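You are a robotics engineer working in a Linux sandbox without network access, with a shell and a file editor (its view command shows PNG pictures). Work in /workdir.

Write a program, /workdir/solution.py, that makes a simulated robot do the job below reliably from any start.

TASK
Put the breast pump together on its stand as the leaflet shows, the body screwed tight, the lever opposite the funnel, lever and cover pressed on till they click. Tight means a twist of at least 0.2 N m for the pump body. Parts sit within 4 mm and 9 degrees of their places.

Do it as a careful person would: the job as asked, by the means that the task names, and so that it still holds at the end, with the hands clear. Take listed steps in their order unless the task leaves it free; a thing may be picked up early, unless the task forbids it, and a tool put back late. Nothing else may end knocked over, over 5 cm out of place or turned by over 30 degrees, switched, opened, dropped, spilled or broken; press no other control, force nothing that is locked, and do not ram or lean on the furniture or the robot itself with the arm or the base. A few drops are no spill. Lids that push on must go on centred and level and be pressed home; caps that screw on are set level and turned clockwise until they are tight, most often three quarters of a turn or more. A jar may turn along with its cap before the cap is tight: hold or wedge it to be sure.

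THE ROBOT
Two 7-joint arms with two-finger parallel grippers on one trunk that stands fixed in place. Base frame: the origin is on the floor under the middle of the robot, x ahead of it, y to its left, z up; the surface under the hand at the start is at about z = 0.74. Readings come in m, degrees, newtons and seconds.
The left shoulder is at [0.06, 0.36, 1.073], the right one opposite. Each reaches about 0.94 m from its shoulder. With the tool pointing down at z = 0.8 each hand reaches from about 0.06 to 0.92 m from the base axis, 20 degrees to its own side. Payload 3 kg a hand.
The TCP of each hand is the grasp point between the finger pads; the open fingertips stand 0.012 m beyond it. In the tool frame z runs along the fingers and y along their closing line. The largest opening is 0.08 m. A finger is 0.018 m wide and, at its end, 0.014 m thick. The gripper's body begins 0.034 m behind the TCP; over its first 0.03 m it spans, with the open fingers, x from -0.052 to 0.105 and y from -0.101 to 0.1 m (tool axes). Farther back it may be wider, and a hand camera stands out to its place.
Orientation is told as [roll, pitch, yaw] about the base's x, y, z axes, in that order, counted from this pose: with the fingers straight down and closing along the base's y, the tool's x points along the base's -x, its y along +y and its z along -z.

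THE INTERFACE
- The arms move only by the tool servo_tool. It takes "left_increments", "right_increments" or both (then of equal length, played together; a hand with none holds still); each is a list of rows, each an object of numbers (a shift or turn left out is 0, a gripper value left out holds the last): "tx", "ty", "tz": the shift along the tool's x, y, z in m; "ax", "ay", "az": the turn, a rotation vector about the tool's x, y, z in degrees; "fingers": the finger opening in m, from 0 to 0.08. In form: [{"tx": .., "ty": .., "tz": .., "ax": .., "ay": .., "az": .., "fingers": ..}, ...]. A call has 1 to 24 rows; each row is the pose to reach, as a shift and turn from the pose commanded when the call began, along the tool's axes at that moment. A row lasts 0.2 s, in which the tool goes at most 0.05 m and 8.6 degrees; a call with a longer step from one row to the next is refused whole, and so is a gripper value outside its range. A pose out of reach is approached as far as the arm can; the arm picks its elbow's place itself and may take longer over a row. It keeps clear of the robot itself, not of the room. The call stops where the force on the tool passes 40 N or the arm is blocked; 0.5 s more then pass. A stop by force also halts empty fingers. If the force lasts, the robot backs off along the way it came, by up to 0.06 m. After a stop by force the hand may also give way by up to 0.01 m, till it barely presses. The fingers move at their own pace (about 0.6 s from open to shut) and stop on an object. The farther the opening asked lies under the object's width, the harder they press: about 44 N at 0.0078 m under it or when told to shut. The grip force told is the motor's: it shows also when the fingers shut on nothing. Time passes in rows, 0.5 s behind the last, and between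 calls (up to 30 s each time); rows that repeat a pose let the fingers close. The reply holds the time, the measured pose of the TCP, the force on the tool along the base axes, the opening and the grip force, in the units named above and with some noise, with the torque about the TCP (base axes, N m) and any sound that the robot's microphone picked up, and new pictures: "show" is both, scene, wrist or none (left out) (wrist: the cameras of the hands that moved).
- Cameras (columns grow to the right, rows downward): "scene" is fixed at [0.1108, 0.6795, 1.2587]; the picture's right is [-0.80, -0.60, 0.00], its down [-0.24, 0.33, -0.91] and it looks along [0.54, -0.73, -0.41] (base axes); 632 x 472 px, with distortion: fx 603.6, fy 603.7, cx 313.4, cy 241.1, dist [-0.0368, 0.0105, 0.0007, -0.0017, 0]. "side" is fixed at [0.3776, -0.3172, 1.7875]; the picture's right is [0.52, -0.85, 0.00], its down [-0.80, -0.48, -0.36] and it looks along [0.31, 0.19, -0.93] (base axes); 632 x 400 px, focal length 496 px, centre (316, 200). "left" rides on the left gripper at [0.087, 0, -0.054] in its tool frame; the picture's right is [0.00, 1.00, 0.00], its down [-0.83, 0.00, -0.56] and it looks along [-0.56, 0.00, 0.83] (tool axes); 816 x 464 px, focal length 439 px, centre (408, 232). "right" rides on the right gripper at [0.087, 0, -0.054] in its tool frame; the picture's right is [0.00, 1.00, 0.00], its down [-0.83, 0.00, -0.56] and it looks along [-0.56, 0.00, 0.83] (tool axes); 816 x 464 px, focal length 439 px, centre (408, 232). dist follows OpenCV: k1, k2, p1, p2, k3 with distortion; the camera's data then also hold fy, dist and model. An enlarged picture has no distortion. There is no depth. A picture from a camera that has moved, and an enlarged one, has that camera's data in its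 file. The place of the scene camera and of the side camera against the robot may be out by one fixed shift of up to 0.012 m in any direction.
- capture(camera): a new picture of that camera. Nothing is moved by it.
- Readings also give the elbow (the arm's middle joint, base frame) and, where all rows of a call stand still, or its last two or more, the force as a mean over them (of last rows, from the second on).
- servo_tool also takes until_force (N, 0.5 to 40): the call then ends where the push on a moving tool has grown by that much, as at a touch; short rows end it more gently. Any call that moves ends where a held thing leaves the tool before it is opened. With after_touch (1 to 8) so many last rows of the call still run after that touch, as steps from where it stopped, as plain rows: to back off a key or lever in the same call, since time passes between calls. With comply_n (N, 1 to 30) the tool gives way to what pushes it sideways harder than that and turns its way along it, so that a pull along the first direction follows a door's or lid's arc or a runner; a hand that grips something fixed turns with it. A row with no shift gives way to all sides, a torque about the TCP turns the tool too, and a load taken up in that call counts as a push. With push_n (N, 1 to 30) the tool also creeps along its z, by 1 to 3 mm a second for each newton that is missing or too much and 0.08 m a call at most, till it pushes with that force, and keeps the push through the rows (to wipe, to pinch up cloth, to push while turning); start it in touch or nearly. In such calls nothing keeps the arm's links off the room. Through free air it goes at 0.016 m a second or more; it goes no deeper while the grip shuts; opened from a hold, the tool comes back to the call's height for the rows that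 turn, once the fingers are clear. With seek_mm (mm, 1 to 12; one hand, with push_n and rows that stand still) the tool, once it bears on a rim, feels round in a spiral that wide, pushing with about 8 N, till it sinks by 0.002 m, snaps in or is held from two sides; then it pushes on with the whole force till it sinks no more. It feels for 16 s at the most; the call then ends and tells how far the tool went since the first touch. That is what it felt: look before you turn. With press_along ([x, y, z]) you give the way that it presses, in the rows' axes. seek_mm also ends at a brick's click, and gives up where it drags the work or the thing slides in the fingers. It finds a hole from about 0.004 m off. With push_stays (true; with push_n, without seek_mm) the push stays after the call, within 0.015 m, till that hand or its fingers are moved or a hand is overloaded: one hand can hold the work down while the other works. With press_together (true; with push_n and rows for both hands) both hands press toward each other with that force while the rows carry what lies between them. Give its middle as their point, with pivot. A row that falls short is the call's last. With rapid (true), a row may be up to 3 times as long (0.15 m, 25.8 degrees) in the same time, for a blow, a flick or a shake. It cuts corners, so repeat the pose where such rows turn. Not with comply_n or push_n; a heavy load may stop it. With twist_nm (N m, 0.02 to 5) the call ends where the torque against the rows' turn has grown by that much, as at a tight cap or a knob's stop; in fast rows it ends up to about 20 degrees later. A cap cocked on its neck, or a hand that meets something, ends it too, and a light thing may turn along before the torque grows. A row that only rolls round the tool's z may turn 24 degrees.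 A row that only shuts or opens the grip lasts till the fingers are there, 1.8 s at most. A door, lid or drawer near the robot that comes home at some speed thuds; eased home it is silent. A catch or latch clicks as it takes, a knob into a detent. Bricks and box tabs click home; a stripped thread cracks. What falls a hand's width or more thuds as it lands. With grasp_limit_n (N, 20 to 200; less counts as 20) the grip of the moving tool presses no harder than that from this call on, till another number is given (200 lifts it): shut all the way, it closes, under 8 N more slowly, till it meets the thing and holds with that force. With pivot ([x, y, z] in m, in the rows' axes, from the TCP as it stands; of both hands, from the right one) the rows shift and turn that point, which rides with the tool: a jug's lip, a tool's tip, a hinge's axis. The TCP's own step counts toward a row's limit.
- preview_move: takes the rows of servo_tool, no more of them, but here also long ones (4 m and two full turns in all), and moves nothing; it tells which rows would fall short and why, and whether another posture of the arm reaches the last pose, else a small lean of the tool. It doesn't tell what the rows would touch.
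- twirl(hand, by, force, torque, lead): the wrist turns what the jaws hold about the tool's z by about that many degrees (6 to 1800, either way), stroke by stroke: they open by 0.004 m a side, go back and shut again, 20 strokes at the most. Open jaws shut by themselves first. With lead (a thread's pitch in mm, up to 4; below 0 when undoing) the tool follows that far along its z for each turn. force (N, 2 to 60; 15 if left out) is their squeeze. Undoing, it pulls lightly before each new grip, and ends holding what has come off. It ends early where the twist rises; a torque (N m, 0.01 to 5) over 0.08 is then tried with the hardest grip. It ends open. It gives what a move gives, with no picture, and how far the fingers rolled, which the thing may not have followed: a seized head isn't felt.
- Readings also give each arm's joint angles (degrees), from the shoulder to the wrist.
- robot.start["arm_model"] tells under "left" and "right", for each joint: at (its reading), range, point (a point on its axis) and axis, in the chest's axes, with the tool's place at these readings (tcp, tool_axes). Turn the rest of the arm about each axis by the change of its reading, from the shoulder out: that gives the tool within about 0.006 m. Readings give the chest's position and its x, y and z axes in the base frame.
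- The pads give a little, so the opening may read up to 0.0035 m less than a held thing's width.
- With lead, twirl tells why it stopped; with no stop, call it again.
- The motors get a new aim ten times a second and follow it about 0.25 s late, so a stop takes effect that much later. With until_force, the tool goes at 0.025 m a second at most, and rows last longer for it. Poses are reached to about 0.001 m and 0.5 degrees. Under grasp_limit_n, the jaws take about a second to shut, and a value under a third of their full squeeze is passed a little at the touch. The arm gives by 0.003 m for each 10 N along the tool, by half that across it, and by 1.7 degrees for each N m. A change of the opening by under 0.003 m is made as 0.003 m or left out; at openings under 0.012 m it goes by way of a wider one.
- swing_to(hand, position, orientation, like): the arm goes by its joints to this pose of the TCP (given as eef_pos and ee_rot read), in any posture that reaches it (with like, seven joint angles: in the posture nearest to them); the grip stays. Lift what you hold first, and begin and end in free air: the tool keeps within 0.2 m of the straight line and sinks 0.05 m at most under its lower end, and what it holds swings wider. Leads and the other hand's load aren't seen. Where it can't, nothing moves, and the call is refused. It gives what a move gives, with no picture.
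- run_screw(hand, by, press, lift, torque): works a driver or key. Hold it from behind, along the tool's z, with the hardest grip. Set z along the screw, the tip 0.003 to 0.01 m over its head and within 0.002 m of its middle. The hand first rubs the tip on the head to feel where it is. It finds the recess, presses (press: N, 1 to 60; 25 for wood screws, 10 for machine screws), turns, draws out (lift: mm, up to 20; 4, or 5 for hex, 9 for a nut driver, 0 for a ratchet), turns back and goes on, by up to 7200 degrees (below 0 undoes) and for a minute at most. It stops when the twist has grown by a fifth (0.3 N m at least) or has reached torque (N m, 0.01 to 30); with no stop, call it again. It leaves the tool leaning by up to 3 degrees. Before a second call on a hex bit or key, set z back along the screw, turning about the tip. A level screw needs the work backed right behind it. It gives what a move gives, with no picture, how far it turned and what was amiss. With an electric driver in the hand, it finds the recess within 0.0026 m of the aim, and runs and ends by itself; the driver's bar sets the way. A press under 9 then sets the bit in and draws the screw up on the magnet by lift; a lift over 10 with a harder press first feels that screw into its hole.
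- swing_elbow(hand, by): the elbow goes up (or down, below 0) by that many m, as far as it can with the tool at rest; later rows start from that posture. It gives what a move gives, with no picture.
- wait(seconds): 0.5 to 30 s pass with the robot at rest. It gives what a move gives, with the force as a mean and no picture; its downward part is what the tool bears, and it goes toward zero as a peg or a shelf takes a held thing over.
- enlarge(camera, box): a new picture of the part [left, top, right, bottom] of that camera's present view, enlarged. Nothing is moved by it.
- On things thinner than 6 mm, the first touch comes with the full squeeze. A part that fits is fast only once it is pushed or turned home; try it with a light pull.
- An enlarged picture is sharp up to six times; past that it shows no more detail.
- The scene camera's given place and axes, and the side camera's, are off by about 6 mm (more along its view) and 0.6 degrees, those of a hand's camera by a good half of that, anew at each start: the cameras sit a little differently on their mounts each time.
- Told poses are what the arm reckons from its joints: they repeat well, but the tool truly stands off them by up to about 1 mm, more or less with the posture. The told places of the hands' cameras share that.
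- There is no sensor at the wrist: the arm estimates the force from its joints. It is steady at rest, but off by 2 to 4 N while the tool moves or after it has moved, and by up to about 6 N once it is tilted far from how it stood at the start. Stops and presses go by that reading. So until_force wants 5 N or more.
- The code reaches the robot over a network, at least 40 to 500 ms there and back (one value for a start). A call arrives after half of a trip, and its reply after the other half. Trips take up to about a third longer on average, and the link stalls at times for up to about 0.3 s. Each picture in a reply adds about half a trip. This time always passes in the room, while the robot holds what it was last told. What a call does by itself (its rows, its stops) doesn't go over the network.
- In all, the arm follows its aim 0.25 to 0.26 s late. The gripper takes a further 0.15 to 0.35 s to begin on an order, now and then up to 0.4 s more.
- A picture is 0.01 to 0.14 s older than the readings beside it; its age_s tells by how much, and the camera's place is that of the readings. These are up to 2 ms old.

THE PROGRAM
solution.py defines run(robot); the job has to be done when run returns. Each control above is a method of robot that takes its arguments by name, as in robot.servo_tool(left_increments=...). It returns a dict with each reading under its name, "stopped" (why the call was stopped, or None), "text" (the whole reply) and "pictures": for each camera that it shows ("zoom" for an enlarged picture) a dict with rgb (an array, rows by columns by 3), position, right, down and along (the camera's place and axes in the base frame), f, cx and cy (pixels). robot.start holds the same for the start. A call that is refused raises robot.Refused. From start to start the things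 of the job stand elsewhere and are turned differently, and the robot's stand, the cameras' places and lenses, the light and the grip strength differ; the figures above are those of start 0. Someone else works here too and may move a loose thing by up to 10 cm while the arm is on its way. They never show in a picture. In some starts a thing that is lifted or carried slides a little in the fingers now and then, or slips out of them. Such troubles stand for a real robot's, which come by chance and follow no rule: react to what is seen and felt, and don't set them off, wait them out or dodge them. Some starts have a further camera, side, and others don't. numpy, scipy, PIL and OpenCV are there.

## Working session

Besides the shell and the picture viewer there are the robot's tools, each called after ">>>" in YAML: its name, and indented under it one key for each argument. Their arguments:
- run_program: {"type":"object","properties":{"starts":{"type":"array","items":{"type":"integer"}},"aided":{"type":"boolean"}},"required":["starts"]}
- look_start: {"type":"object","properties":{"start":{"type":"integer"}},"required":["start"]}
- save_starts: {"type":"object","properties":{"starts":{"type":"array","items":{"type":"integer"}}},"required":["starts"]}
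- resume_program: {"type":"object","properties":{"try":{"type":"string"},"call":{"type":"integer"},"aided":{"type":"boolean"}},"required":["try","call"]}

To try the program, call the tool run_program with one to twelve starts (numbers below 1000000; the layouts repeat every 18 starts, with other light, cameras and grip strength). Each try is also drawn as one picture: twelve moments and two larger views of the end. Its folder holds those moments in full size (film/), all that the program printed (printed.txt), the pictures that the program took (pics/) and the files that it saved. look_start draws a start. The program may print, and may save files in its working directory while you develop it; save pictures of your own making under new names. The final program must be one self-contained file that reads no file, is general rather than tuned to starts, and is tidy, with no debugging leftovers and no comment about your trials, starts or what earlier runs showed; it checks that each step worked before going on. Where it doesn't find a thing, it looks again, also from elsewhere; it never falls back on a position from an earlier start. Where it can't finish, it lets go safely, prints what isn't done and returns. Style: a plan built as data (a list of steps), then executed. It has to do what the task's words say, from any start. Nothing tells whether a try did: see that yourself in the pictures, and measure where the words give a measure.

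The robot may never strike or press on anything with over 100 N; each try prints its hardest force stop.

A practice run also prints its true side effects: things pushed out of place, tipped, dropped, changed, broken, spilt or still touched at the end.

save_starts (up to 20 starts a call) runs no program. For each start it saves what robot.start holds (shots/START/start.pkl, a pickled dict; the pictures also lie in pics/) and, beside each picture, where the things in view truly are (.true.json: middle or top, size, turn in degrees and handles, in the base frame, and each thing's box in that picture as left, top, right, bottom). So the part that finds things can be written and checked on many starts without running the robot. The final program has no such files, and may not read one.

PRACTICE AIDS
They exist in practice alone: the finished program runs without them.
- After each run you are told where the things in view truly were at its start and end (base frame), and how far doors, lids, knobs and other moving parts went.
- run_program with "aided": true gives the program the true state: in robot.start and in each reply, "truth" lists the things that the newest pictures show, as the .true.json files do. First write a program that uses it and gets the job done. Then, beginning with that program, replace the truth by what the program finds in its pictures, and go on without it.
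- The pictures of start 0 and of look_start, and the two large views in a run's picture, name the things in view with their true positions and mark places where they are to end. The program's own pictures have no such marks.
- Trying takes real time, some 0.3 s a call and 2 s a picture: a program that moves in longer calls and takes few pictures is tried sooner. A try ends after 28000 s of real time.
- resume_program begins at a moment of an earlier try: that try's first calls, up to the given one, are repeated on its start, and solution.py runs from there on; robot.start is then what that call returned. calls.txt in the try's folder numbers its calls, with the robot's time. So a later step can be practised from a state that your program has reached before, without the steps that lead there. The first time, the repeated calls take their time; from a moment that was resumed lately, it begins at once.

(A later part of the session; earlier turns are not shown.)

```bash
cd /workdir && ls && wc -l src/*.py && ls dev && ls runs 2>/dev/null | tail -20
```

```text
dev
pics
runs
shots
solution.py
src
start0
tmp
   327 src/a_geometry.py
    58 src/b_shapes.py
   181 src/c_fit.py
   181 src/d_find.py
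   230 src/e_arm.py
   185 src/f_hand.py
   246 src/g_scene.py
   212 src/h_fetch.py
   490 src/i_job.py
    50 src/z_plan.py
  2160 total
base0.py
build.py
collect.py
drop.py
dry.py
e1.py
e2.py
e_.py
ed.py
lg.sh
mont.py
rect.py
rg.sh
see.py
st.py
sum.sh
t1.py
t10.py
t11.py
t12.py
t13.py
t14.py
t15.py
t16.py
t17.py
t18.py
t19.py
t2.py
t20.py
t21.py
t22.py
t23.py
t24.py
t25.py
t26.py
t27.py
t28.py
t29.py
t3.py
t30.py
t31.py
t32.py
t33.py
t34.py
t35.py
t36.py
t4.py
t5.py
t6.py
t7.py
t8.py
t9.py
tail.py
util.py
v1.py
v2.py
v3.py
v4.py
x1.py
x2.py
x3.py
x4.py
x5.py
x6.py
047_start75
047_start76
047_start77
047_start78
047_start79
047_start81
047_start83
047_start93
048_start76
048_start85
048_start86
048_start87
048_start88
048_start89
048_start90
048_start91
048_start95
048_start96
048_start97
048_start99
```

```bash
cd /workdir && cat src/d_find.py src/g_scene.py
```

```text
# ------------------------------------------------------------------ finding things on the table

# Red against blue, and green against both, as logarithms counted from the table's own hue.
HUES = {"table": (0, 0), "white": (0.3, 0), "purple": (0.17, -0.5), "yellow": (1.5, 0.9), "green": (0.07, 0.5),
        "pink": (0.75, -0.7), "wood": (0.92, 0.11)}
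LABEL = {colour: k + 1 for k, colour in enumerate(HUES)}
CELL, CORNER, CELLS = 3 * MM, np.array([0.15, -0.84]), (350, 560)
LEVELS = np.arange(2, 120, 5) * MM
LEDGES = (0, 0, 8, 22)  # a fallen part lies mostly on the table, else on a foot plate or the block


def silhouette(view, things, border=5):
    mask = np.zeros(view.size[::-1], np.uint8)
    for thing, chunk in ((thing, chunk) for thing in things for chunk in thing.shape.chunks):
        pixels, depth = view.project(carry(thing.pose, chunk))
        if (depth > 0.01).sum() > 2:
            cv2.fillConvexPoly(mask, cv2.convexHull(pixels[depth > 0.01].clip(-2e4, 2e4).astype(np.int32)), 1)
    return cv2.dilate(mask, np.ones((2 * border + 1,) * 2)) > 0


def map_to_view(view, height=0):
    back = inv(view.pose)
    lens = np.array([[view.f, 0, view.middle[0]], [0, view.f, view.middle[1]], [0, 0, 1]])
    return lens @ np.c_[back[:3, :2] * CELL, spot(back, np.r_[CORNER, TABLE + height])]


def from_above(view, image, height=0):
    return cv2.warpPerspective(image, map_to_view(view, height), CELLS, flags=cv2.INTER_NEAREST | cv2.WARP_INVERSE_MAP)


def colour_labels(view):
    tones = np.log(cv2.GaussianBlur(np.asarray(view.picture["rgb"], np.float32), (0, 0), 1) + 4)
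    hues = tones @ np.array([[1, -1], [0, 2], [-1, -1]], np.float32)
    hidden = silhouette(view, view.blockers)
    plain = hues[~hidden & (np.abs(hues[..., 1] - np.median(hues[::5, ::5, 1])) < 0.15)][::7]
    hues -= np.median(plain[plain[:, 0] < np.percentile(plain[:, 0], 12) + 0.17], axis=0)
    nearest = np.argmin([(hues[..., 0] - a) ** 2 + (hues[..., 1] - b) ** 2 for a, b in HUES.values()], axis=0)
    return np.where(hidden, 0, nearest + 1).astype(np.uint8)


def share_of(colours, thing, view, labels):
    """How much of a thing's place in a view has one of the colours; nothing, if too little of it shows."""
    inside = labels[ndimage.binary_erosion(silhouette(view, [thing], 0), iterations=2) & (labels > 0)]
    return np.isin(inside, [LABEL[colour] for colour in colours]).mean() if len(inside) > 150 else 0


def vanished(thing, view, labels):
    return share_of(["table"], thing, view, labels) > 0.6


class Overview:
    """Maps of where each colour stands over the table, voted from several views."""

    def __init__(self, views):
        self.views, self.labels = views, [colour_labels(view) for view in views]
        bare = np.any([from_above(v, labels) == LABEL["table"] for v, labels in zip(views, self.labels)], axis=0)
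        patches = ndimage.label(ndimage.binary_opening(bare, iterations=3))[0]
        cells = np.argwhere(patches == np.argmax(np.bincount(patches.ravel(), minlength=2)[1:]) + 1)
        self.top = np.zeros(bare.shape, np.uint8)
        if len(cells):
            cv2.fillConvexPoly(self.top, cv2.convexHull(cells[:, ::-1].astype(np.int32)), 1)
        for view, labels in zip(views, self.labels):
            beyond = cv2.warpPerspective(self.top, map_to_view(view), labels.shape[::-1]) == 0
            labels[beyond & np.isin(labels, (LABEL["white"], LABEL["wood"]))] = 0

    def leave_out(self, things):
        for view, labels in zip(self.views, self.labels):
            labels[silhouette(view, things)] = 0

    def misses(self, thing):
        """In how many views the bare table shows where a thing should be."""
        return sum(vanished(thing, view, labels) for view, labels in zip(self.views, self.labels))

    def agreement(self, thing):
        """How well a thing's silhouettes coincide with the patches of its colour."""
        both = either = 0
        for view, labels in zip(self.views, self.labels):
            inside = silhouette(view, [thing], 0)
            near = cv2.dilate(inside.view(np.uint8), np.ones((25, 25))) > 0
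            inside, coloured, bare = inside[near], labels[near] == LABEL[thing.shape.colour], labels[near] == LABEL["table"]
            both += (inside & coloured).sum()
            either += (inside & bare | coloured).sum() + 0.15 * (inside & ~bare & ~coloured).sum()
        return both / (either + 50)

    def maps(self, colour):
        layers = []
        for height in LEVELS:
            votes = np.array([from_above(view, labels, height) for view, labels in zip(self.views, self.labels)])
            yes, no = ((votes == LABEL[c]).sum(0, dtype=np.float32) for c in (colour, "table"))
            layers.append(np.minimum((yes - 2 * no) / (yes + 2 * no + 1), self.top))
        return np.array(layers)


def resting_poses(name, maps, views):
    """For each way a thing can rest, the poses whose footprints best match the maps."""
    shape = SHAPES[name]
    most = 1 if name == "leaflet" else max(2, sum(other.colour == shape.colour for other in SHAPES.values()))
    half = int(shape.radius / CELL) + 6
    for rest in shape.rests[:1] if name in FIXTURES else shape.rests + PERCHES.get(name, []):
        levels = 1 if name in FIXTURES else np.searchsorted(LEVELS, carry(rest, shape.points)[:, 2].max())
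        plan = np.pad(maps[:levels].max(0), half)
        best, chosen = np.full(maps[0].shape, -1, np.float32), np.zeros(maps[0].shape)
        for spin in np.arange(0, 1 if shape.round and abs(rest[2, 2]) > 0.999 else 360, min(15, 1 / shape.radius)):
            print_ = np.zeros((2 * half + 1,) * 2, np.uint8)
            cells = (carry(turn(Z, spin) @ rest, shape.points)[:, :2] / CELL).round().astype(int) + half
            print_[cells[:, 1], cells[:, 0]] = 1
            gap = np.ones((int(3 * shape.step / CELL) // 2 * 2 + 1,) * 2)
            inside = ndimage.binary_fill_holes(cv2.morphologyEx(print_, cv2.MORPH_CLOSE, gap))
            halo = ndimage.binary_dilation(inside, iterations=5) & ~ndimage.binary_dilation(inside)
            template = (inside / inside.sum() - 0.7 * halo / halo.sum()).astype(np.float32)
            score = cv2.matchTemplate(plan, template, cv2.TM_CCORR)
            chosen[score > best] = spin
            best = np.maximum(best, score)
        peaks = np.argwhere((best == ndimage.maximum_filter(best, 13)) & (best > 0.25))
        for row, column in sorted(peaks, key=lambda peak: -best[tuple(peak)])[:most]:
            yield frame(np.r_[CORNER + CELL * np.array([column, row]), TABLE]) @ turn(Z, chosen[row, column]) @ rest


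def hugging(shape, lump, eyes, count=240):
    """Poses in any attitude that keep a shape inside a lump of cells, and on the rays that saw those cells."""
    dice, inside = np.random.default_rng(len(lump)), cKDTree(lump)
    points, seen = thinned(shape.points, shape.radius / 4), dice.choice(lump, 120)
    rays = unit(seen - dice.choice(eyes, len(seen)))
    floors = TABLE + dice.choice(LEDGES, count) * MM
    poses = np.array([frame(lump.mean(0), rotation) @ frame(-points.mean(0))
                      for rotation in Rotation.from_quat(dice.normal(size=(count, 4))).as_matrix()])
    for lap in range(60):
        poses[:, 2, 3] = floors - (poses[:, 2, :3] @ shape.points.T).min(1)
        moved, rows = carry(poses, points), np.arange(len(poses))[:, None]
        along = moved @ rays.T - (seen * rays).sum(1)
        nearest = ((moved ** 2).sum(2, keepdims=True) - 2 * moved @ seen.T - along ** 2).argmin(1)
        on_rays = seen + along[rows, nearest, np.arange(len(seen)), None] * rays
        starts = np.hstack([moved, moved[rows, nearest]])
        pulls, middles = np.hstack([lump[inside.query(moved)[1]], on_rays]) - starts, starts.mean(1)
        arms = starts - middles[:, None]
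        steps = np.c_[2 * pulls.mean(1) * (1, 1, 0), 3 * np.cross(arms, pulls).sum(1) / (arms ** 2).sum((1, 2))[:, None]]
        order = np.argsort((pulls ** 2).sum((1, 2)))[:max(count - 7 * lap, 40)]
        poses, floors = np.array([twist(steps[k], middles[k]) @ poses[k] for k in order]), floors[order]
    attitudes = poses[:, :3, 2 * shape.round:] * (1, 1, 1, 25)[2 * shape.round:]
    alike = np.abs(attitudes - attitudes[:, None]).max((2, 3)) < 0.17
    return poses[~np.tril(alike, -1).any(1)][:8]


def tumbled_poses(name, maps, views):
    """Poses for a part that may have fallen anyhow, at the weightiest lumps of its colour."""
    yield from resting_poses(name, maps, views)
    lumps = ndimage.label(maps > 0.45)[0]
    weights = np.bincount(lumps[LEVELS < 0.04].ravel(), np.maximum(maps[LEVELS < 0.04].ravel() - 0.45, 0) ** 2)
    for number in np.argsort(-weights)[:min(3, (weights > 0.5).sum())]:
        level, row, column = np.nonzero((lumps == number) & (maps > maps[lumps == number].max() - 0.2))
        lump = np.c_[CORNER + CELL * np.c_[column, row], TABLE + LEVELS[level]]
        eyes = [view.pose[:3, 3] for view in views if view.covers(view.project(lump.mean(0))[0]).any()]
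        if eyes and name not in FIXTURES:
            yield from hugging(SHAPES[name], lump, eyes)


def resting_slack(thing):
    return STANDING if abs(thing.pose[2, 2]) > 0.999 else LYING


def find(names, guesses, least, overview, known):
    """Looks for the named things. Each goes where its outline fits best and nothing fits better."""
    maps, offers, found = {}, [], {}
    overview.leave_out(known)
    for name in names:
        shape = SHAPES[name]
        if shape.colour not in maps:
            maps[shape.colour] = overview.maps(shape.colour)
        for pose in guesses(name, maps[shape.colour], overview.views):
            thing = Thing(shape, pose)
            traces = fit([([thing], resting_slack(thing))], overview.views, known, 10 * MM, spacing=2)
            thing.dbg = (support(traces, [thing]), overview.agreement(thing))  # dev
            offers.append((support(traces, [thing]) + overview.agreement(thing), name, thing))
    for merit, name, thing in sorted(offers, key=lambda offer: -offer[0]):
        taken = any((other.distance(thing.points) < 2 * MM).mean() > 0.1 for other in found.values())
        if merit > least and name not in found and not taken:
            found[name] = thing
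    log("find", [(name, thing.dbg, found.get(name) is thing) for merit, name, thing in offers if merit > 1.2 or found.get(name) is thing])
    return found


# ------------------------------------------------------------------ the bench: what is where, and ways through it

REST = (0.40, 0.44, 1.13)
# Places to look from, for the left hand: x, y, pitch and yaw. The right hand mirrors them.
LOOKOUTS = [(0.38, 0.2, 8, 0), (0.6, 0.2, 10, 70), (0.72, 0.3, 0, 5), (0.68, 0.5, 5, -30), (0.52, 0.52, 8, -90),
            (0.6, 0.24, 12, -125)]
MORE_LOOKOUTS = [(0.4, 0.25, 10, -75), (0.3, 0.18, 20, -15), (0.33, 0.42, 10, 20), (0.42, 0.4, 5, 95),
                 (0.72, 0.42, 0, 45), (0.72, 0.5, 0, -75)]
OUTWARD = sorted(range(-168, 181, 12), key=abs)
# What is sought, how, and the least merit of a match. What is still missing at the end may have fallen over.
SEARCHES = [(["leaflet"], resting_poses, 1.05), (["block", "post", "stand"], resting_poses, 1.05),
            (list(SHAPES), resting_poses, 1.3), (list(SHAPES), tumbled_poses, 1.0)]


class Bench:
    def __init__(self, robot):
        self.robot, self.clicks = robot, 0
        self.things, self.pump, self.table_top = {}, [], None
        self.hands = left, right = [Hand(self.call, name, robot.start) for name in ("left", "right")]
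        left.other, right.other = right, left

    def call(self, control, **arguments):
        try:
            reply = getattr(self.robot, control)(**arguments)
        except self.robot.Refused as refusal:
            raise Refusal(f"{control} was refused: {refusal}") from refusal
        if "out of reach" in reply["text"] and not reply["stopped"]:
            reply["stopped"] = "out of reach"
        for hand in self.hands if "left_eef_pos" in reply else ():
            hand.read(reply)
            if reply["stopped"]:
                hand.aim = hand.tool
        self.clicks += any(sound in reply["text"].partition("heard")[2] for sound in ("snap", "click"))
        if "left the tool" in (reply["stopped"] or ""):
            self.call("wait", seconds=1)
        for hand in self.hands:
            if hand.load and hand.width < 0.25 * hand.girth:
                raise self.lost(hand.load, "has slipped out of the fingers")
        return reply

    def lost(self, part, how):
        """Forgets where a part is, and returns the setback."""
        name = next(name for name, thing in self.things.items() if thing is part)
        if name not in self.pump:
            del self.things[name]
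        for hand in self.hands:
            if hand.load is part:
                hand.forget()
        return Setback(f"the {name} {how}")

    def cloud(self, *without):
        """Points on all that stands on the table."""
        skipped = list(without) + [hand.load for hand in self.hands]
        return np.vstack([np.zeros((1, 3))] + [thing.points for thing in self.things.values() if thing not in skipped])

    def built(self, first=0):
        return [self.things[name] for name in self.pump[first:]]

    # -------------------------------------------------------------- moving

    def clearances(self, hand, path, obstacles):
        """For each posture, the room round the arm, its gripper and its load."""
        hull = hand.hull()
        points = np.concatenate([hand.arm.spheres(path), carry(hand.arm.tools(path), hull)], axis=1)
        room = np.minimum(obstacles.query(points, distance_upper_bound=0.13)[0], points[..., 2] - TABLE)
        return np.minimum((room - np.r_[Arm.RADII, np.zeros(len(hull))]).min(1), 0.06)

    def waypoints(self, hand, ends):
        """The two postures, some near each of them, and the hand's rest."""
        arm, tools = hand.arm, hand.arm.tools(ends)
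        shifted = [arm.solve(poses, ends)[0] for distance in (0.06, 0.13, 0.2, 0.28)
                   for poses in (frame(distance * Z) @ tools, backed(tools, distance))]
        bent = [np.clip(ends + sign * 15 * np.eye(7)[k], arm.low, arm.high) for k in (0, 1, 3, 4, 5) for sign in (-1, 1)]
        return np.vstack([ends, *shifted, *bent, arm.solve(self.rest(hand)[None])[0]])

    def way(self, hand, joints):
        """The corners of a short and clear path to a posture, or None. A leg is checked once it looks best."""
        obstacles = cKDTree(np.vstack([thinned(self.cloud(), 8 * MM), hand.other.cloud()]))
        stops = self.waypoints(hand, np.array([hand.joints, joints]))
        at_ends = self.clearances(hand, stops[:2], obstacles).min()
        needed = min(0.035, at_ends - 0.2 * abs(at_ends) - 3 * MM)
        costs, checked = 20 + norm(stops - stops[:, None]), set()
        while True:
            route, following = [0], dijkstra(costs, indices=1, return_predecessors=True)[1]
            while following[route[-1]] >= 0:
                route.append(following[route[-1]])
            legs = {tuple(sorted(leg)) for leg in zip(route, route[1:])} - checked
            if not legs:
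                return stops[route[1:]] if route[1:] else None
            checked |= legs
            for a, b in legs:
                room = self.clearances(hand, between(stops[a], stops[b], 3), obstacles)
                costs[[a, b], [b, a]] += 300 * np.maximum(0.045 - room, 0).sum() if room.min() >= needed else np.inf

    def travel(self, hand, goal, joints=None, opening=None):
        """Takes a hand to a pose, clear of everything. The other hand makes way if it has to and may."""
        (joints,), (awkward,) = hand.arm.solve(goal[None], joints)
        if not np.isfinite(awkward):
            raise Setback(f"a place is out of the {hand.name} arm's reach")
        crowded = self.clearances(hand, joints[None], cKDTree(hand.other.cloud()))[0] < 0.055
        path = self.way(hand, joints)
        if (crowded or path is None) and not hand.other.busy:
            was_busy, hand.busy = hand.busy, True
            self.travel(hand.other, self.rest(hand.other))
            hand.busy, path = was_busy, self.way(hand, joints)
        if path is None:
            raise Setback(f"no clear way for the {hand.name} arm")
        for stop in path:
            hand.go(stop)
        hand.move(goal, opening=opening)

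    def rest(self, hand):
        return tool_pose(np.multiply(REST, (1, hand.side, 1)))

    def appraise(self, hand, tools, openings, costs, cloud, least=2.5 * MM, run_up=0.045):
        """Adds to each pose's cost what it takes to come at it along the tool's z. Also gives the postures before."""
        joints, costs = np.zeros((len(tools), 7)), np.array(costs, float)
        openings, obstacles = np.broadcast_to(openings, len(tools)), cKDTree(cloud)
        apart = norm(cloud - tools[:, :3, 3].mean(0))
        near = np.vstack([cloud[apart < 0.08], thinned(cloud[(apart >= 0.08) & (apart < 0.235 + run_up)], 7 * MM)])

        def charge(live, room, floor, scale):
            costs[live] += np.where(room > floor, np.exp((floor - np.maximum(room, floor)) / scale), np.inf)

        for mishap in hand.mishaps:
            costs += 5 * (np.abs((tools - mishap)[:, :3] * (1, 1, 1, 25)).max((1, 2)) < 0.5)
        live = np.isfinite(costs)
        for room, floor, scale in zip(table_room(tools[live], openings[live]), (2 * MM, 7 * MM), (2 * MM, 8 * MM)):
            charge(live, room, floor, scale)
        live = np.isfinite(costs)
        there, awkward = hand.arm.solve(tools[live])
        joints[live], before = hand.arm.solve(backed(tools[live], HOVER), there)
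        costs[live] += (awkward + before) / 2
        spheres = hand.arm.spheres(there)
        room = np.min([obstacles.query(spheres, distance_upper_bound=0.12)[0], spheres[..., 2] - TABLE,
                       norm(spheres - hand.other.arm.points[0]) - Arm.RADII[0] - 0.04], axis=0)
        charge(live, (room - Arm.RADII).min(1), 5 * MM, 0.01)
        for back in np.arange(0, run_up, 0.022):
            live = np.isfinite(costs)
            tips, palm = finger_room(backed(tools[live], back), openings[live], near)
            charge(live, tips, least, 2 * max(least, 0) + MM)
            charge(live, palm, least + 3 * MM, 8 * MM)
        return joints, costs

    # -------------------------------------------------------------- looking

    def tour(self, lookouts):
        views = []
        for x, y, pitch, yaw in lookouts:
            for hand in self.hands:
                lookout = tool_pose((x, y * hand.side, 1.15), (0, pitch, yaw * hand.side))
                if np.isfinite(hand.arm.solve(lookout[None])[1][0]):
                    self.travel(hand, lookout, opening=0.08)
                    views.append(hand.look())
        return views

    def survey(self):
        """Finds everything anew. The first survey also settles how the cameras sit on the hands."""
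        first, views = not self.things, self.tour(LOOKOUTS)
        anchors = [(pad, hand.zoom(pad.points)) for hand in self.hands
                   for pad in fingers(hand.tool, hand.width, PAD)] if first else []
        if not self.recognise(views, anchors):
            self.recognise(views + self.tour(MORE_LOOKOUTS), anchors)

    def recognise(self, views, anchors):
        cameras, before = [hand.camera for hand in self.hands] if anchors else [], self.things
        if anchors:
            fit([], [view for _, view in anchors], reach=10 * MM, cameras=cameras, anchors=anchors, rounds=4)
            for view in views:
                view.play = slack(2, 2, 0.3, 0.3)
        overview, found = Overview(views), {}
        unmoved = {name: thing for name, thing in before.items() if not overview.misses(thing)}
        for names, guesses, least in SEARCHES:
            missing = [name for name in names if name not in found]
            found |= find(missing, guesses, least, overview, list(found.values()))
            if self.pump and names[-1] == "stand":
                self.follow_stand(found.get("stand"), views)
                found |= {name: before[name] for name in self.pump if overview.misses(before[name]) < 2}
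            if anchors and missing and len(found) > 2:
                for view in views:
                    view.play = POSTURE
                fit([([thing], resting_slack(thing)) for thing in found.values()], views, reach=8 * MM, spacing=2,
                    cameras=cameras, anchors=anchors)
        fallen = [name in found and norm(found[name].centre - before[name].centre) > 0.03 for name in self.pump]
        del self.pump[(fallen + [True]).index(True):]
        self.things = {name: thing for name, thing in (unmoved | found).items() if thing.points[:, 2].min() < TABLE + 0.04}
        self.things |= {name: before[name] for name in self.pump}
        self.table_top = ndimage.distance_transform_edt(overview.top) * CELL
        log("survey", {n: (t.centre * 1000).round().tolist() + [round(angle(t.pose[:3, 2], Z))] for n, t in found.items()}, [difference(np.eye(4), h.camera.mount) for h in self.hands])
        return len(self.things) == len(SHAPES)

    def follow_stand(self, seen, views):
        """Finds what is built again, where the stand has been seen."""
        stand, *column = self.built()
        stand.pose = frame(np.r_[(seen or stand).centre[:2], TABLE])
        if column:
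            foot = column[0].pose
            shift = frame((stand.centre - foot[:3, 3]) * (1, 1, 0)) @ upright(foot) @ inv(foot)
            spins = [turn(Z, spin, stand.centre) @ shift for spin in OUTWARD]
            refit(column, IN_STAND, views, [stand], spins if "body" in self.pump else spins[:1], enough=1)

    def close_views(self, hands, points):
        return [hand.zoom(points, 10 * MM, POSTURE if k else FIXED) for k, hand in enumerate(hands)]

    def inspect(self, hand, part):
        """Takes a close look at a part and at what is round it. Tells whether it lies as expected."""
        view, expected = hand.look(), part.pose
        labels = colour_labels(view)
        for thing in self.things.values():
            if thing is not part and vanished(thing, view, labels):
                log("changed", shot([view], list(self.things.values()), self))
                raise self.lost(thing, "has been moved")
        view, foot = hand.zoom(part.points), frame(np.r_[part.centre[:2], TABLE])
        other_rests = [foot @ turn(Z, spin) @ rest @ inv(part.pose) for rest in part.shape.rests
                       for spin in ([0] if part.shape.round and abs(rest[2, 2]) > 0.999 else AROUND[::2])]
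        found = refit([part], resting_slack(part), [view], self.things.values(), nudges(4 * MM))
        if found < 0.5:
            found = refit([part], LYING, [view], self.things.values(), nudges(10 * MM) + other_rests)
        log("inspect", found, part.centre * 1000, shot([view], [part], self))
        if found < 0.38:
            raise self.lost(part, "isn't where it was")
        return close_to(expected, part.pose, 8, 15)

    def watch(self, hand, points, worker_joints, earlier_views):
        """Brings a free hand's camera to where it sees some points past the other arm. Tells if it could."""
        target, worker = points.mean(0), hand.other
        tools = np.array([frame(target) @ turn(Z, around) @ turn(Y, 90 + slope) @ turn(Z, 90) @ frame(-distance * Z)
                          @ inv(hand.eye) for around in AROUND for slope in (15, 25, 35) for distance in (0.3, 0.37)])
        joints, costs = hand.arm.solve(tools)
        live = np.flatnonzero(np.isfinite(costs))
        room = self.clearances(hand, joints[live], cKDTree(np.vstack([self.cloud(), worker.cloud(worker_joints)])))
        costs[live[room < 0.05]] = np.inf
        working = worker.arm.tools(worker_joints[:1])[0]
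        for k in np.flatnonzero(np.isfinite(costs)):
            eye = (tools[k] @ hand.eye)[:3, 3]
            hidden = np.any([thing.hides(points[::25], eye) for thing in gripper(working, worker.width)], axis=0)
            costs[k] += 5 * hidden.mean() + 2 * (unit(eye - target) @ unit((working @ worker.eye)[:3, 3] - target)) ** 2
            costs[k] += 10 * sum(angle(eye - target, view.pose[:3, 3] - target) < 30 for view in earlier_views)
            costs[k] += np.abs(joints[k] - hand.joints).max() / 200
        best = np.argmin(costs)
        log("watch", hand.name, costs[best], tools[best][:3, 3], tool_angles(tools[best]))
        if np.isfinite(costs[best]) and not close_to(hand.tool, tools[best], 25, 4):
            self.travel(hand, tools[best], joints[best], 0.08)
        return bool(np.isfinite(costs[best]))
```

```bash
cd /workdir && cat src/h_fetch.py src/z_plan.py src/f_hand.py
```

```text
# ------------------------------------------------------------------ getting a part into the right hand

def runs(costs):
    """For each grasp, the least cost among those that differ from it only by the turn round the band."""
    return np.repeat(costs.reshape(-1, len(SPINS)).min(1), len(SPINS))


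def cheapest(choices):
    return min(choices, key=lambda choice: choice[0], default=[np.inf])


class Handling(Bench):
    def holder(self):
        return next((hand for hand in self.hands if hand.load), None)

    def taking(self, hand, name, wanted=0):
        """What it costs, for each grasp that has a finite cost in `wanted`, to take a part from where it lies."""
        part, grasps = self.things[name], grasps_of(name)
        tools = part.pose @ grasps.poses
        slant, roll = angle(tools[:, :3, 2], -Z), np.abs(90 - angle(tools[:, :3, 1], Z))
        costs = np.where((slant < 62) & (roll < 40), (slant / 35) ** 2 + (roll / 20) ** 2, np.inf)
        costs += grasps.costs + np.where(np.isfinite(wanted), 0, np.inf) + 6 * hand.unseen(part.shape, grasps.poses) ** 2
        return self.appraise(hand, tools, opened(grasps.widths), costs, self.cloud(part))

    def setting(self, hand, name, goals):
        """What it costs, for each grasp, to set a part in its place. Several goals differ only by their spin."""
        grasps, cloud = grasps_of(name), self.cloud(self.things[name])
        costs = self.appraise(hand, goals[0] @ grasps.poses, eased(grasps.widths), grasps.seating, cloud, 0)[1]
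        return (runs(costs) if len(goals) > 1 else costs) + grasps.costs

    def bringing(self, hand, goals, costs=0):
        """The least cost of putting the load at one of the goals, the tool's pose there and the posture before it."""
        tools = goals @ inv(hand.hold)
        joints, costs = self.appraise(hand, tools, eased(hand.girth), costs + np.zeros(len(tools)), self.cloud(), -3 * MM)
        return cheapest(zip(costs + np.abs(joints - hand.joints).max(1) / 300, tools, joints))

    def fetch(self, name, goals, hands):
        """Gets a part into one of the hands so that it can be set at a goal. Returns that hand, its pose and posture."""
        grasps = grasps_of(name)
        for _ in range(8):
            setting = {hand: self.setting(hand, name, goals) if hand in hands else grasps.costs + np.inf
                       for hand in self.hands}
            hand = self.holder() or self.pick(name, setting)
            if hand:
                held = hand.hold @ grasps.poses[np.isfinite(setting[hand])]
                cost, tool, joints = self.bringing(hand, goals)
                if np.isfinite(cost) and ((norm(held[:, :3, 3]) < 0.015) & (angle(held[:, :3, 2], Z) < 25)).any():
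                    return hand, tool, joints
                if not self.hand_over(hand, name, setting[hand.other]):
                    self.put_aside(hand)
        raise Setback(f"no good hold on the {name} was found")

    def pick(self, name, setting):
        """Picks a part up: to set it in its place, else to pass it on, else to lay it somewhere handier."""
        part, grasps, choices = self.things[name], grasps_of(name), []
        for hand in self.hands:
            joints, costs = self.taking(hand, name, setting[hand])
            k = np.argmin(costs + setting[hand])
            choices.append((costs[k] + setting[hand][k], hand, k, joints[k]))
        for hand in self.hands if cheapest(choices)[0] > 12 else ():
            joints, costs = self.taking(hand, name)
            order = np.argsort(costs)[:np.isfinite(costs).sum()]
            choices += [(20 + costs[k], hand, k, joints[k]) for k in order[:1]]
            for k in order[grasps.poses[order, 2, 2] > -0.6][:120]:
                taken = self.alongside(name, grasps.poses[k], grasps.widths[k], setting[hand.other]).min()
                choices.append((4 + costs[k] + taken, hand, k, joints[k]))
        cost, hand, k, joints = cheapest(choices)
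        log("fetch", name, hand.name, cost, grasps.widths[k], grasps.poses[k][:3, 3] * 1000, grasps.poses[k][:3, 2], [s.min() for s in setting.values()])
        if not np.isfinite(cost):
            raise Unreachable(f"the {name} can't be reached")
        self.travel(hand, backed(part.pose @ grasps.poses[k], HOVER), joints, opened(grasps.widths[k]))
        if not self.inspect(hand, part):
            return None
        self.close_on(hand, part.pose @ grasps.poses[k], grasps.widths[k], part.shape)
        hand.take_on(part)
        up = Z if part.points[:, 2].min() < TABLE + 0.08 else part.pose[:3, 2]
        hand.move(frame(0.012 * up) @ hand.aim, 6 * MM)
        hand.move(hand.arm.toward(hand.aim, hand.joints, 0.05 * up)[0], 0.02)
        self.check_load(hand, self.close_views([hand], part.points))
        return hand

    def close_on(self, hand, tool, width, shape):
        hand.mishaps.append(tool)
        hand.move(backed(tool, 0.04), opening=opened(width))
        stopped = hand.slide(tool, 5 * MM, until_force=14)
        if stopped and not close_to(hand.tool, tool, 3, 3):
            raise Setback(f"the {hand.name} hand met something on its way to a part")
        hand.grip(width, shape)
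        log("grip", hand.width * 1000, width * 1000, difference(tool, hand.tool)[0] * 1000, hand.squeeze)
        if not (0.3 if shape.soft else 0.6) * width - 2 * MM < hand.width < width + 9 * MM:
            hand.open(opened(width))
            raise Setback(f"the {hand.name} hand didn't get hold of a part")
        hand.mishaps.pop()

    def check_load(self, hand, views):
        """Measures how the load sits in the fingers."""
        part, tool = hand.load, hand.tool
        slips = [np.eye(4)] + [turn(tool[:3, 1], tilt, tool[:3, 3]) for tilt in (-12, 12, -25, 25, -45, 45)]
        slips += [frame(sign * 6 * MM * tool[:3, k]) for k in (0, 2) for sign in (-1, 1)]
        slips += [turn(tool[:3, k], tilt, tool[:3, 3]) for k in (0, 2) for tilt in (-15, 15)]
        found = refit([part], LOOSE, views, self.things.values(), slips)
        log("in hand", found, difference(hand.hold, inv(hand.tool) @ part.pose)[0] * 1000, difference(hand.hold, inv(hand.tool) @ part.pose)[1], shot(views, [part], self))
        if found < 0.33:
            raise Setback("the part in the hand can't be made out")
        hand.take_on(part)

    def alongside(self, name, held, width, costs):
        """Adds to the grasps' costs how near they bring the gripper to one that holds the part already."""
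        grasps, costs = grasps_of(name), np.where(costs < costs.min() + 3, costs, np.inf)
        holder = thinned(np.vstack([thing.points for thing in gripper(held, width)]), 7 * MM)
        for back in (0, 0.03):
            live = np.isfinite(costs)
            room = finger_room(backed(grasps.poses[live], back), opened(grasps.widths[live]), holder).min(0)
            costs[live] += np.where(room > 6 * MM, 6 * np.exp(-np.abs(room) / 0.008), np.inf)
        return costs

    def meeting(self, giver, grasp):
        """Where the giver holds its load out so that the other hand can take it by the grasp."""
        taker, held = giver.other, inv(giver.hold)
        across = unit(held[:3, 2] - grasp[:3, 2])
        shared = unit(np.cross(across, np.cross(held[:3, 2] + grasp[:3, 2] + 0.01 * held[:3, 0], across)))
        local = inv(frame(giver.load.shape.centre, np.c_[np.cross(across, shared), across, shared]))
        level = frame(rotation=np.c_[giver.side * X, -giver.side * Y, -Z])
        turns = np.array([turn(Z, yaw) @ turn(X, roll) @ turn(Y, pitch) @ level @ local
                          for yaw, roll, pitch in box((-30, 0, 30), (-25, 0, 25), (-50, -25, 0, 20))])
        obstacles = cKDTree(self.cloud())
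        spots = [spot_ for spot_ in box((0.44, 0.53, 0.62), (-0.18, -0.09, 0, 0.09, 0.18), (0.9, 0.97, 1.08))
                 if obstacles.query(spot_)[0] > 0.11]
        poses = np.concatenate([frame(spot_) @ turns for spot_ in spots])
        tools = poses @ held, poses @ grasp
        (giving, one), (taking, two) = giver.arm.solve(tools[0]), taker.arm.solve(tools[1])
        costs = one + two + taker.arm.solve(backed(tools[1], HOVER), taking)[1] / 4 + 8 * poses[:, 2, 3]
        for k in np.argsort(costs)[:min(600, np.isfinite(costs).sum())]:
            if (giver.arm.gaps(giving[[k]], taker.cloud(taking[k])) > 0.04
                    and self.clearances(giver, giving[[k]], obstacles) > 0.045
                    and self.clearances(taker, taking[[k]], obstacles) > 0.045):
                log("meeting", costs[k], poses[k][:3, 3], giving[k], taking[k])
                return tools[0][k], giving[k], taking[k]
        return None

    def hand_over(self, giver, name, setting):
        """Passes the load to the other hand, if that can then set it in its place. Tells whether it did."""
        taker, part, grasps = giver.other, giver.load, grasps_of(name)
        costs = self.alongside(name, inv(giver.hold), giver.girth, setting)
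        cost, grasp, width = cheapest(zip(costs, grasps.poses, grasps.widths))
        log("hand over", cost, grasp[:3, 0])
        meeting = np.isfinite(cost) and self.meeting(giver, grasp)
        if not meeting:
            return False
        tool, giving, taking = meeting
        self.travel(giver, tool, giving)
        giver.busy = True
        self.travel(taker, backed(part.pose @ grasp, HOVER), taking, opened(width))
        self.check_load(giver, self.close_views([giver, taker], part.points))
        self.close_on(taker, part.pose @ grasp, width, part.shape)
        giver.open(opened(giver.girth))
        taker.take_on(part)
        giver.draw_back(HOVER)
        self.check_load(taker, self.close_views([taker, giver], part.points))
        return True

    def free_spot(self, part):
        """A place on the table that both arms reach well, with room round it."""
        spots = np.vstack([part.centre[:2], np.mgrid[0.38:0.76:0.01, -0.26:0.27:0.01].reshape(2, -1).T])
        free = cKDTree(self.cloud(part)[:, :2]).query(spots)[0]
        inland = ndimage.map_coordinates(self.table_top, ((spots - CORNER) / CELL).T[::-1], order=0)
        reach = np.max([norm(spots - hand.arm.points[0, :2]) for hand in self.hands], axis=0)
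        merit = (np.minimum(free, 0.15) + 0.3 * np.minimum(inland, 0.15) - 1.5 * norm(spots - (0.55, 0)) ** 2
                 - 3 * np.maximum(reach - 0.73, 0) - (np.minimum(free, inland) < part.shape.radius + 0.015))
        merit[0] += 0.025
        return frame(np.r_[spots[np.argmax(merit)], TABLE])

    def lay_down(self, hand, tool, joints):
        """Lowers the load till the table bears it, and lets go."""
        part = hand.load
        self.travel(hand, frame(0.07 * Z) @ tool, joints)
        unloaded = hand.force
        hand.move(frame(0.025 * Z) @ tool, 0.015)
        hand.slide(tool, 4 * MM, until_force=14)
        self.push(hand, -Z, 5, unloaded, hand.tool[2, 3] - tool[2, 3] + 3 * MM)
        hand.let_go()
        part.pose = frame((TABLE - part.points[:, 2].min()) * Z) @ part.pose

    def put_aside(self, hand):
        """Lays the load on a free spot: upright if it can, else in another rest, else as it hangs."""
        shape, spot_ = hand.load.shape, self.free_spot(hand.load)
        hanging = frame(rotation=FINGERS_DOWN) @ hand.hold
        hanging = frame(-np.r_[spot(hanging, shape.centre)[:2], carry(hanging, shape.points)[:, 2].min()]) @ hanging
        rests = [(12, hanging)] + [(3 * (rest[2, 2] < 0.999), rest @ spin) for rest in shape.rests
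                                   for spin in (SPINS if shape.round and abs(rest[2, 2]) < 0.999 else SPINS[:1])]
        goals = np.concatenate([spot_ @ SPINS[::4] @ rest for _, rest in rests])
        slant = angle((goals @ inv(hand.hold))[:, :3, 2], -Z)
        costs = np.repeat([cost for cost, _ in rests], len(SPINS[::4])) + np.where(slant < 65, (slant / 35) ** 2, np.inf)
        cost, tool, joints = self.bringing(hand, goals, costs)
        log("aside", cost, spot_[:3, 3])
        if not np.isfinite(cost):
            raise Setback("there is no room to put a part down")
        self.lay_down(hand, tool, joints)

    def push(self, hand, direction, force, unloaded, farthest):
        """Leans along a direction till the arm bears that force or something clicks."""
        start, clicks = hand.tool[:3, 3], self.clicks
        for _ in range(25):
            missing, gone = force - (unloaded - hand.force) @ direction, (hand.tool[:3, 3] - start) @ direction
            log("push", force - missing, gone * 1000, "give", (hand.aim - hand.tool)[:3, 3] @ direction * 1000, hand.force - unloaded, hand.width * 1000)
            if missing < 2 or gone > farthest or self.clicks > clicks:
                break
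            goal = frame(min(0.33 * missing, 3) * MM * direction) @ hand.aim
            if hand.servo(straight(hand.aim, goal, MM) + [goal] * 2):
                break


PLAN = [
    (Assembly.set_out, "stand"),
    (Assembly.insert, "bottle"),
    (Assembly.insert, "valve"),
    (Assembly.insert, "body"),
    (Assembly.screw, "body"),
    (Assembly.face, "body"),
    (Assembly.insert, "diaphragm"),
    (Assembly.insert, "stem"),
    (Assembly.insert, "lever"),
    (Assembly.insert, "funnel"),
    (Assembly.insert, "cushion"),
    (Assembly.insert, "cover"),
    (Assembly.straighten, "cover"),
]
ATTEMPTS = 8


def carry_out(job, plan):
    """Works through the plan, going back to any part that has come off again. Returns the steps left undone."""
    done, setbacks, attempts = 0, 0, [0] * len(plan)
    done = _S["done"]  # dev
    while done < len(plan) and attempts[done] < ATTEMPTS:
        attempts[done] += 1
        try:
            job.get_ready(setbacks)
            done = next((k for k in range(done) if plan[k][1] not in job.pump), done)
            action, name = plan[done]
            _S["done"] = done  # dev
            log("STEP", action.__name__, name, setbacks)
            action(job, name)
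            done, setbacks = done + 1, 0
        except Setback as setback:
            log("SETBACK", setback)
            print(f"Setback: {setback}")
            setbacks += 1
    return plan[done:]


def run(robot):
    job = Assembly(robot)
    undone = carry_out(job, PLAN)
    with suppress(Setback):
        if undone:
            job.step_back()
        job.clear_away()
    if undone:
        print("Not done:", ", ".join(f"{action.__name__} {name}" for action, name in undone))
    else:
        print("The pump is put together.")
# ------------------------------------------------------------------ the hands

HOVER = 0.075


class Setback(Exception):
    """Something didn't go as planned. The step is tried again after a fresh look."""


class Unreachable(Setback):
    """No hand can take a part from where it lies."""


class Refusal(Setback):
    """The robot refused a call, and nothing moved."""


def straight(start, end, stride):
    shift, spin = difference(start, end)
    count = int(max(norm(shift) / stride, norm(spin) / min(8, 600 * stride))) + 1
    return [start @ twist(np.r_[shift, spin * DEG] * (k + 1) / count) for k in range(count)]


def between(start, end, step):
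    return np.linspace(start, end, int(np.abs(end - start).max() / step) + 2)[1:]


def close_to(pose, other, millimetres, degrees):
    shift, spin = difference(pose, other)
    return norm(shift) < millimetres * MM and norm(spin) < degrees


class Hand:
    """An arm with its gripper and its camera.

    `aim` is the pose last commanded and `tool` the one read. `load` is the part carried, `hold` its pose in the
    tool's axes, and `girth` the free width of what is gripped. A hand that is `busy` doesn't make way.
    `mishaps` are the poses at which a grip has failed.
    """

    def __init__(self, call, name, start):
        self.call, self.name, self.side = call, name, 1 if name == "left" else -1
        self.arm = Arm(start["arm_model"][name], frame(start["chest position"], np.transpose(start["chest axes"])))
        self.camera, self.other, self.busy, self.mishaps = Camera(), None, False, []
        self.load, self.hold, self.girth = None, None, 0
        self.read(start)
        self.aim = self.tool
        self.finder = View(start["pictures"][name], self.camera)
        self.eye = inv(self.tool) @ self.finder.told

    def read(self, reply):
        position, angles, self.joints, self.width, self.force, self.torque = (
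            np.array(reply[f"{self.name}_{key}"], float)
            for key in ("eef_pos", "ee_rot", "joint angles", "grip_width", "contact_force", "ft_torque"))
        self.squeeze = reply[f"{self.name}_grasp_force"]  # dev
        self.force = np.array(reply.get(f"{self.name}_mean force", self.force), float)
        self.tool = tool_pose(position, angles)
        if self.load:
            self.load.pose = self.tool @ self.hold
            if self.load.shape.soft and self.girth > 0.02:
                squeezed = min((self.width + 0.5 * MM) / self.girth, 1)
                self.load.squash = inv(self.hold) @ np.diag([1, squeezed, 1, 1]) @ self.hold

    def take_on(self, thing):
        self.load, self.hold = thing, inv(self.tool) @ thing.pose

    def forget(self):
        if self.load:
            self.load.squash = np.eye(4)
        self.load = None

    def servo(self, poses, opening=None, **options):
        """Runs through the poses, a row each. Returns why the arm stopped early, or None."""
        for first in range(0, len(poses), 20):
            batch = poses[first:first + 20]
            rows = [dict(zip(("tx", "ty", "tz", "ax", "ay", "az"), np.concatenate(difference(self.aim, pose)).tolist()))
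                    for pose in batch]
            if opening is not None:
                rows[0]["fingers"] = float(opening)
            stopped = self.call("servo_tool", **{f"{self.name}_increments": rows}, **options)["stopped"]
            if stopped:
                return stopped
            self.aim = batch[-1]
        return None

    def slide(self, goal, stride=0.03, **options):
        return self.servo(straight(self.aim, goal, stride), **options)

    def move(self, goal, stride=0.03, **options):
        """Goes straight to a pose in free air."""
        for _ in range(3):
            stopped = self.slide(goal, stride, **options)
            if stopped:
                raise Setback(f"the {self.name} arm was stopped: {stopped}")
            if close_to(self.tool, goal, 2, 1):
                return
            self.servo([self.aim])
            if close_to(self.tool, goal, 2, 1):
                return
            self.aim = self.tool
        if not close_to(self.tool, goal, 5, 2.5):
            raise Setback(f"the {self.name} arm fell short")

    def go(self, joints):
        """Goes to a posture. Rows let the elbow wander when the tool turns far, so such ways are swung."""
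        tools = self.arm.tools(between(self.joints, joints, 1.5))
        far = not close_to(self.tool, tools[-1], 500, 20) or abs(joints[2] - self.joints[2]) > 15
        try:
            stopped = self.swing(tools[-1], joints) if far else self.follow(tools)
        except Refusal:
            stopped = self.follow(tools)
        if stopped:
            raise Setback(f"the {self.name} arm was stopped: {stopped}")

    def swing(self, tool, joints):
        stopped = self.call("swing_to", hand=self.name, position=tool[:3, 3].tolist(),
                            orientation=tool_angles(tool).tolist(), like=joints.tolist())["stopped"]
        self.aim = self.tool if stopped else tool
        return stopped

    def follow(self, tools):
        rows = [self.aim]
        for tool, following in zip(tools, [*tools[1:], None]):
            if following is None or not close_to(rows[-1], following, 39, 7.9):
                rows += straight(rows[-1], tool, 0.04)
        return self.servo(rows[1:])

    def grip(self, girth, shape):
        self.girth = girth
        self.servo([self.aim], 0, grasp_limit_n=30 if shape.soft else 200)

    def open(self, width):
        self.forget()
        self.girth = 0
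        self.servo([self.aim], width)

    def draw_back(self, distance):
        self.slide(self.arm.behind(self.aim, self.joints, 0.02)[0], 0.01)
        self.slide(self.arm.behind(self.aim, self.joints, distance - 0.02)[0])
        self.busy = False

    def let_go(self, distance=HOVER, opening=0):
        """Takes the strain off the arm, opens the fingers and draws them back."""
        if not close_to(self.aim, self.tool, 1, 1):
            self.slide(self.tool, 3 * MM)
        self.open(max(opening, eased(self.girth), eased(self.width + 2 * MM)))
        self.draw_back(distance)

    def hull(self):
        """Points on the gripper and its load, in the tool's axes."""
        points = [thing.points for thing in gripper(np.eye(4), self.width)]
        if self.load:
            points.append(carry(self.hold, self.load.shape.points))
        return thinned(np.vstack(points), 0.02)

    def cloud(self, joints=None):
        """Points on the whole arm, as it stands or in another posture."""
        joints = np.atleast_2d(self.joints if joints is None else joints)
        ball = unit(np.array([corner for corner in box(*[(-1, 0, 1)] * 3) if any(corner)], float))
        links = self.arm.spheres(joints)[:, :, None] + Arm.RADII[:, None, None] * ball
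        return np.vstack([links.reshape(-1, 3), carry(self.arm.tools(joints), self.hull()).reshape(-1, 3)])

    def unseen(self, shape, grasps):
        """For each grasp, the share of the shape that would be out of the camera's view."""
        local = carry(inv(grasps @ self.eye), shape.points[::len(shape.points) // 40])
        return (np.abs(local[..., :2]) * self.finder.f > local[..., 2:] * self.finder.size / 2).any(-1).mean(1)

    def as_view(self, picture, play):
        return View(picture, self.camera, fingers(self.tool, self.width) + gripper(self.other.tool, self.other.width), play)

    def look(self):
        return self.as_view(self.call("capture", camera=self.name)["pictures"][self.name], POSTURE)

    def zoom(self, points, border=12 * MM, play=FIXED):
        """An enlarged view of some points."""
        self.finder.told, self.finder.nudge, size = self.tool @ self.eye, np.eye(4), self.finder.size
        pixels, depth = self.finder.project(points)
        spread = border * self.finder.f / np.median(depth)
        low, high = np.clip(pixels.min(0) - spread, 0, size), np.clip(pixels.max(0) + spread, 0, size)
        span = size * np.clip(((high - low) / size).max(), 1 / 6, 1)
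        corner = np.clip((low + high - span) / 2, 0, size - span)
        reply = self.call("enlarge", camera=self.name, box=np.r_[corner, corner + span].astype(int).tolist())
        return self.as_view(reply["pictures"]["zoom"], play)
```

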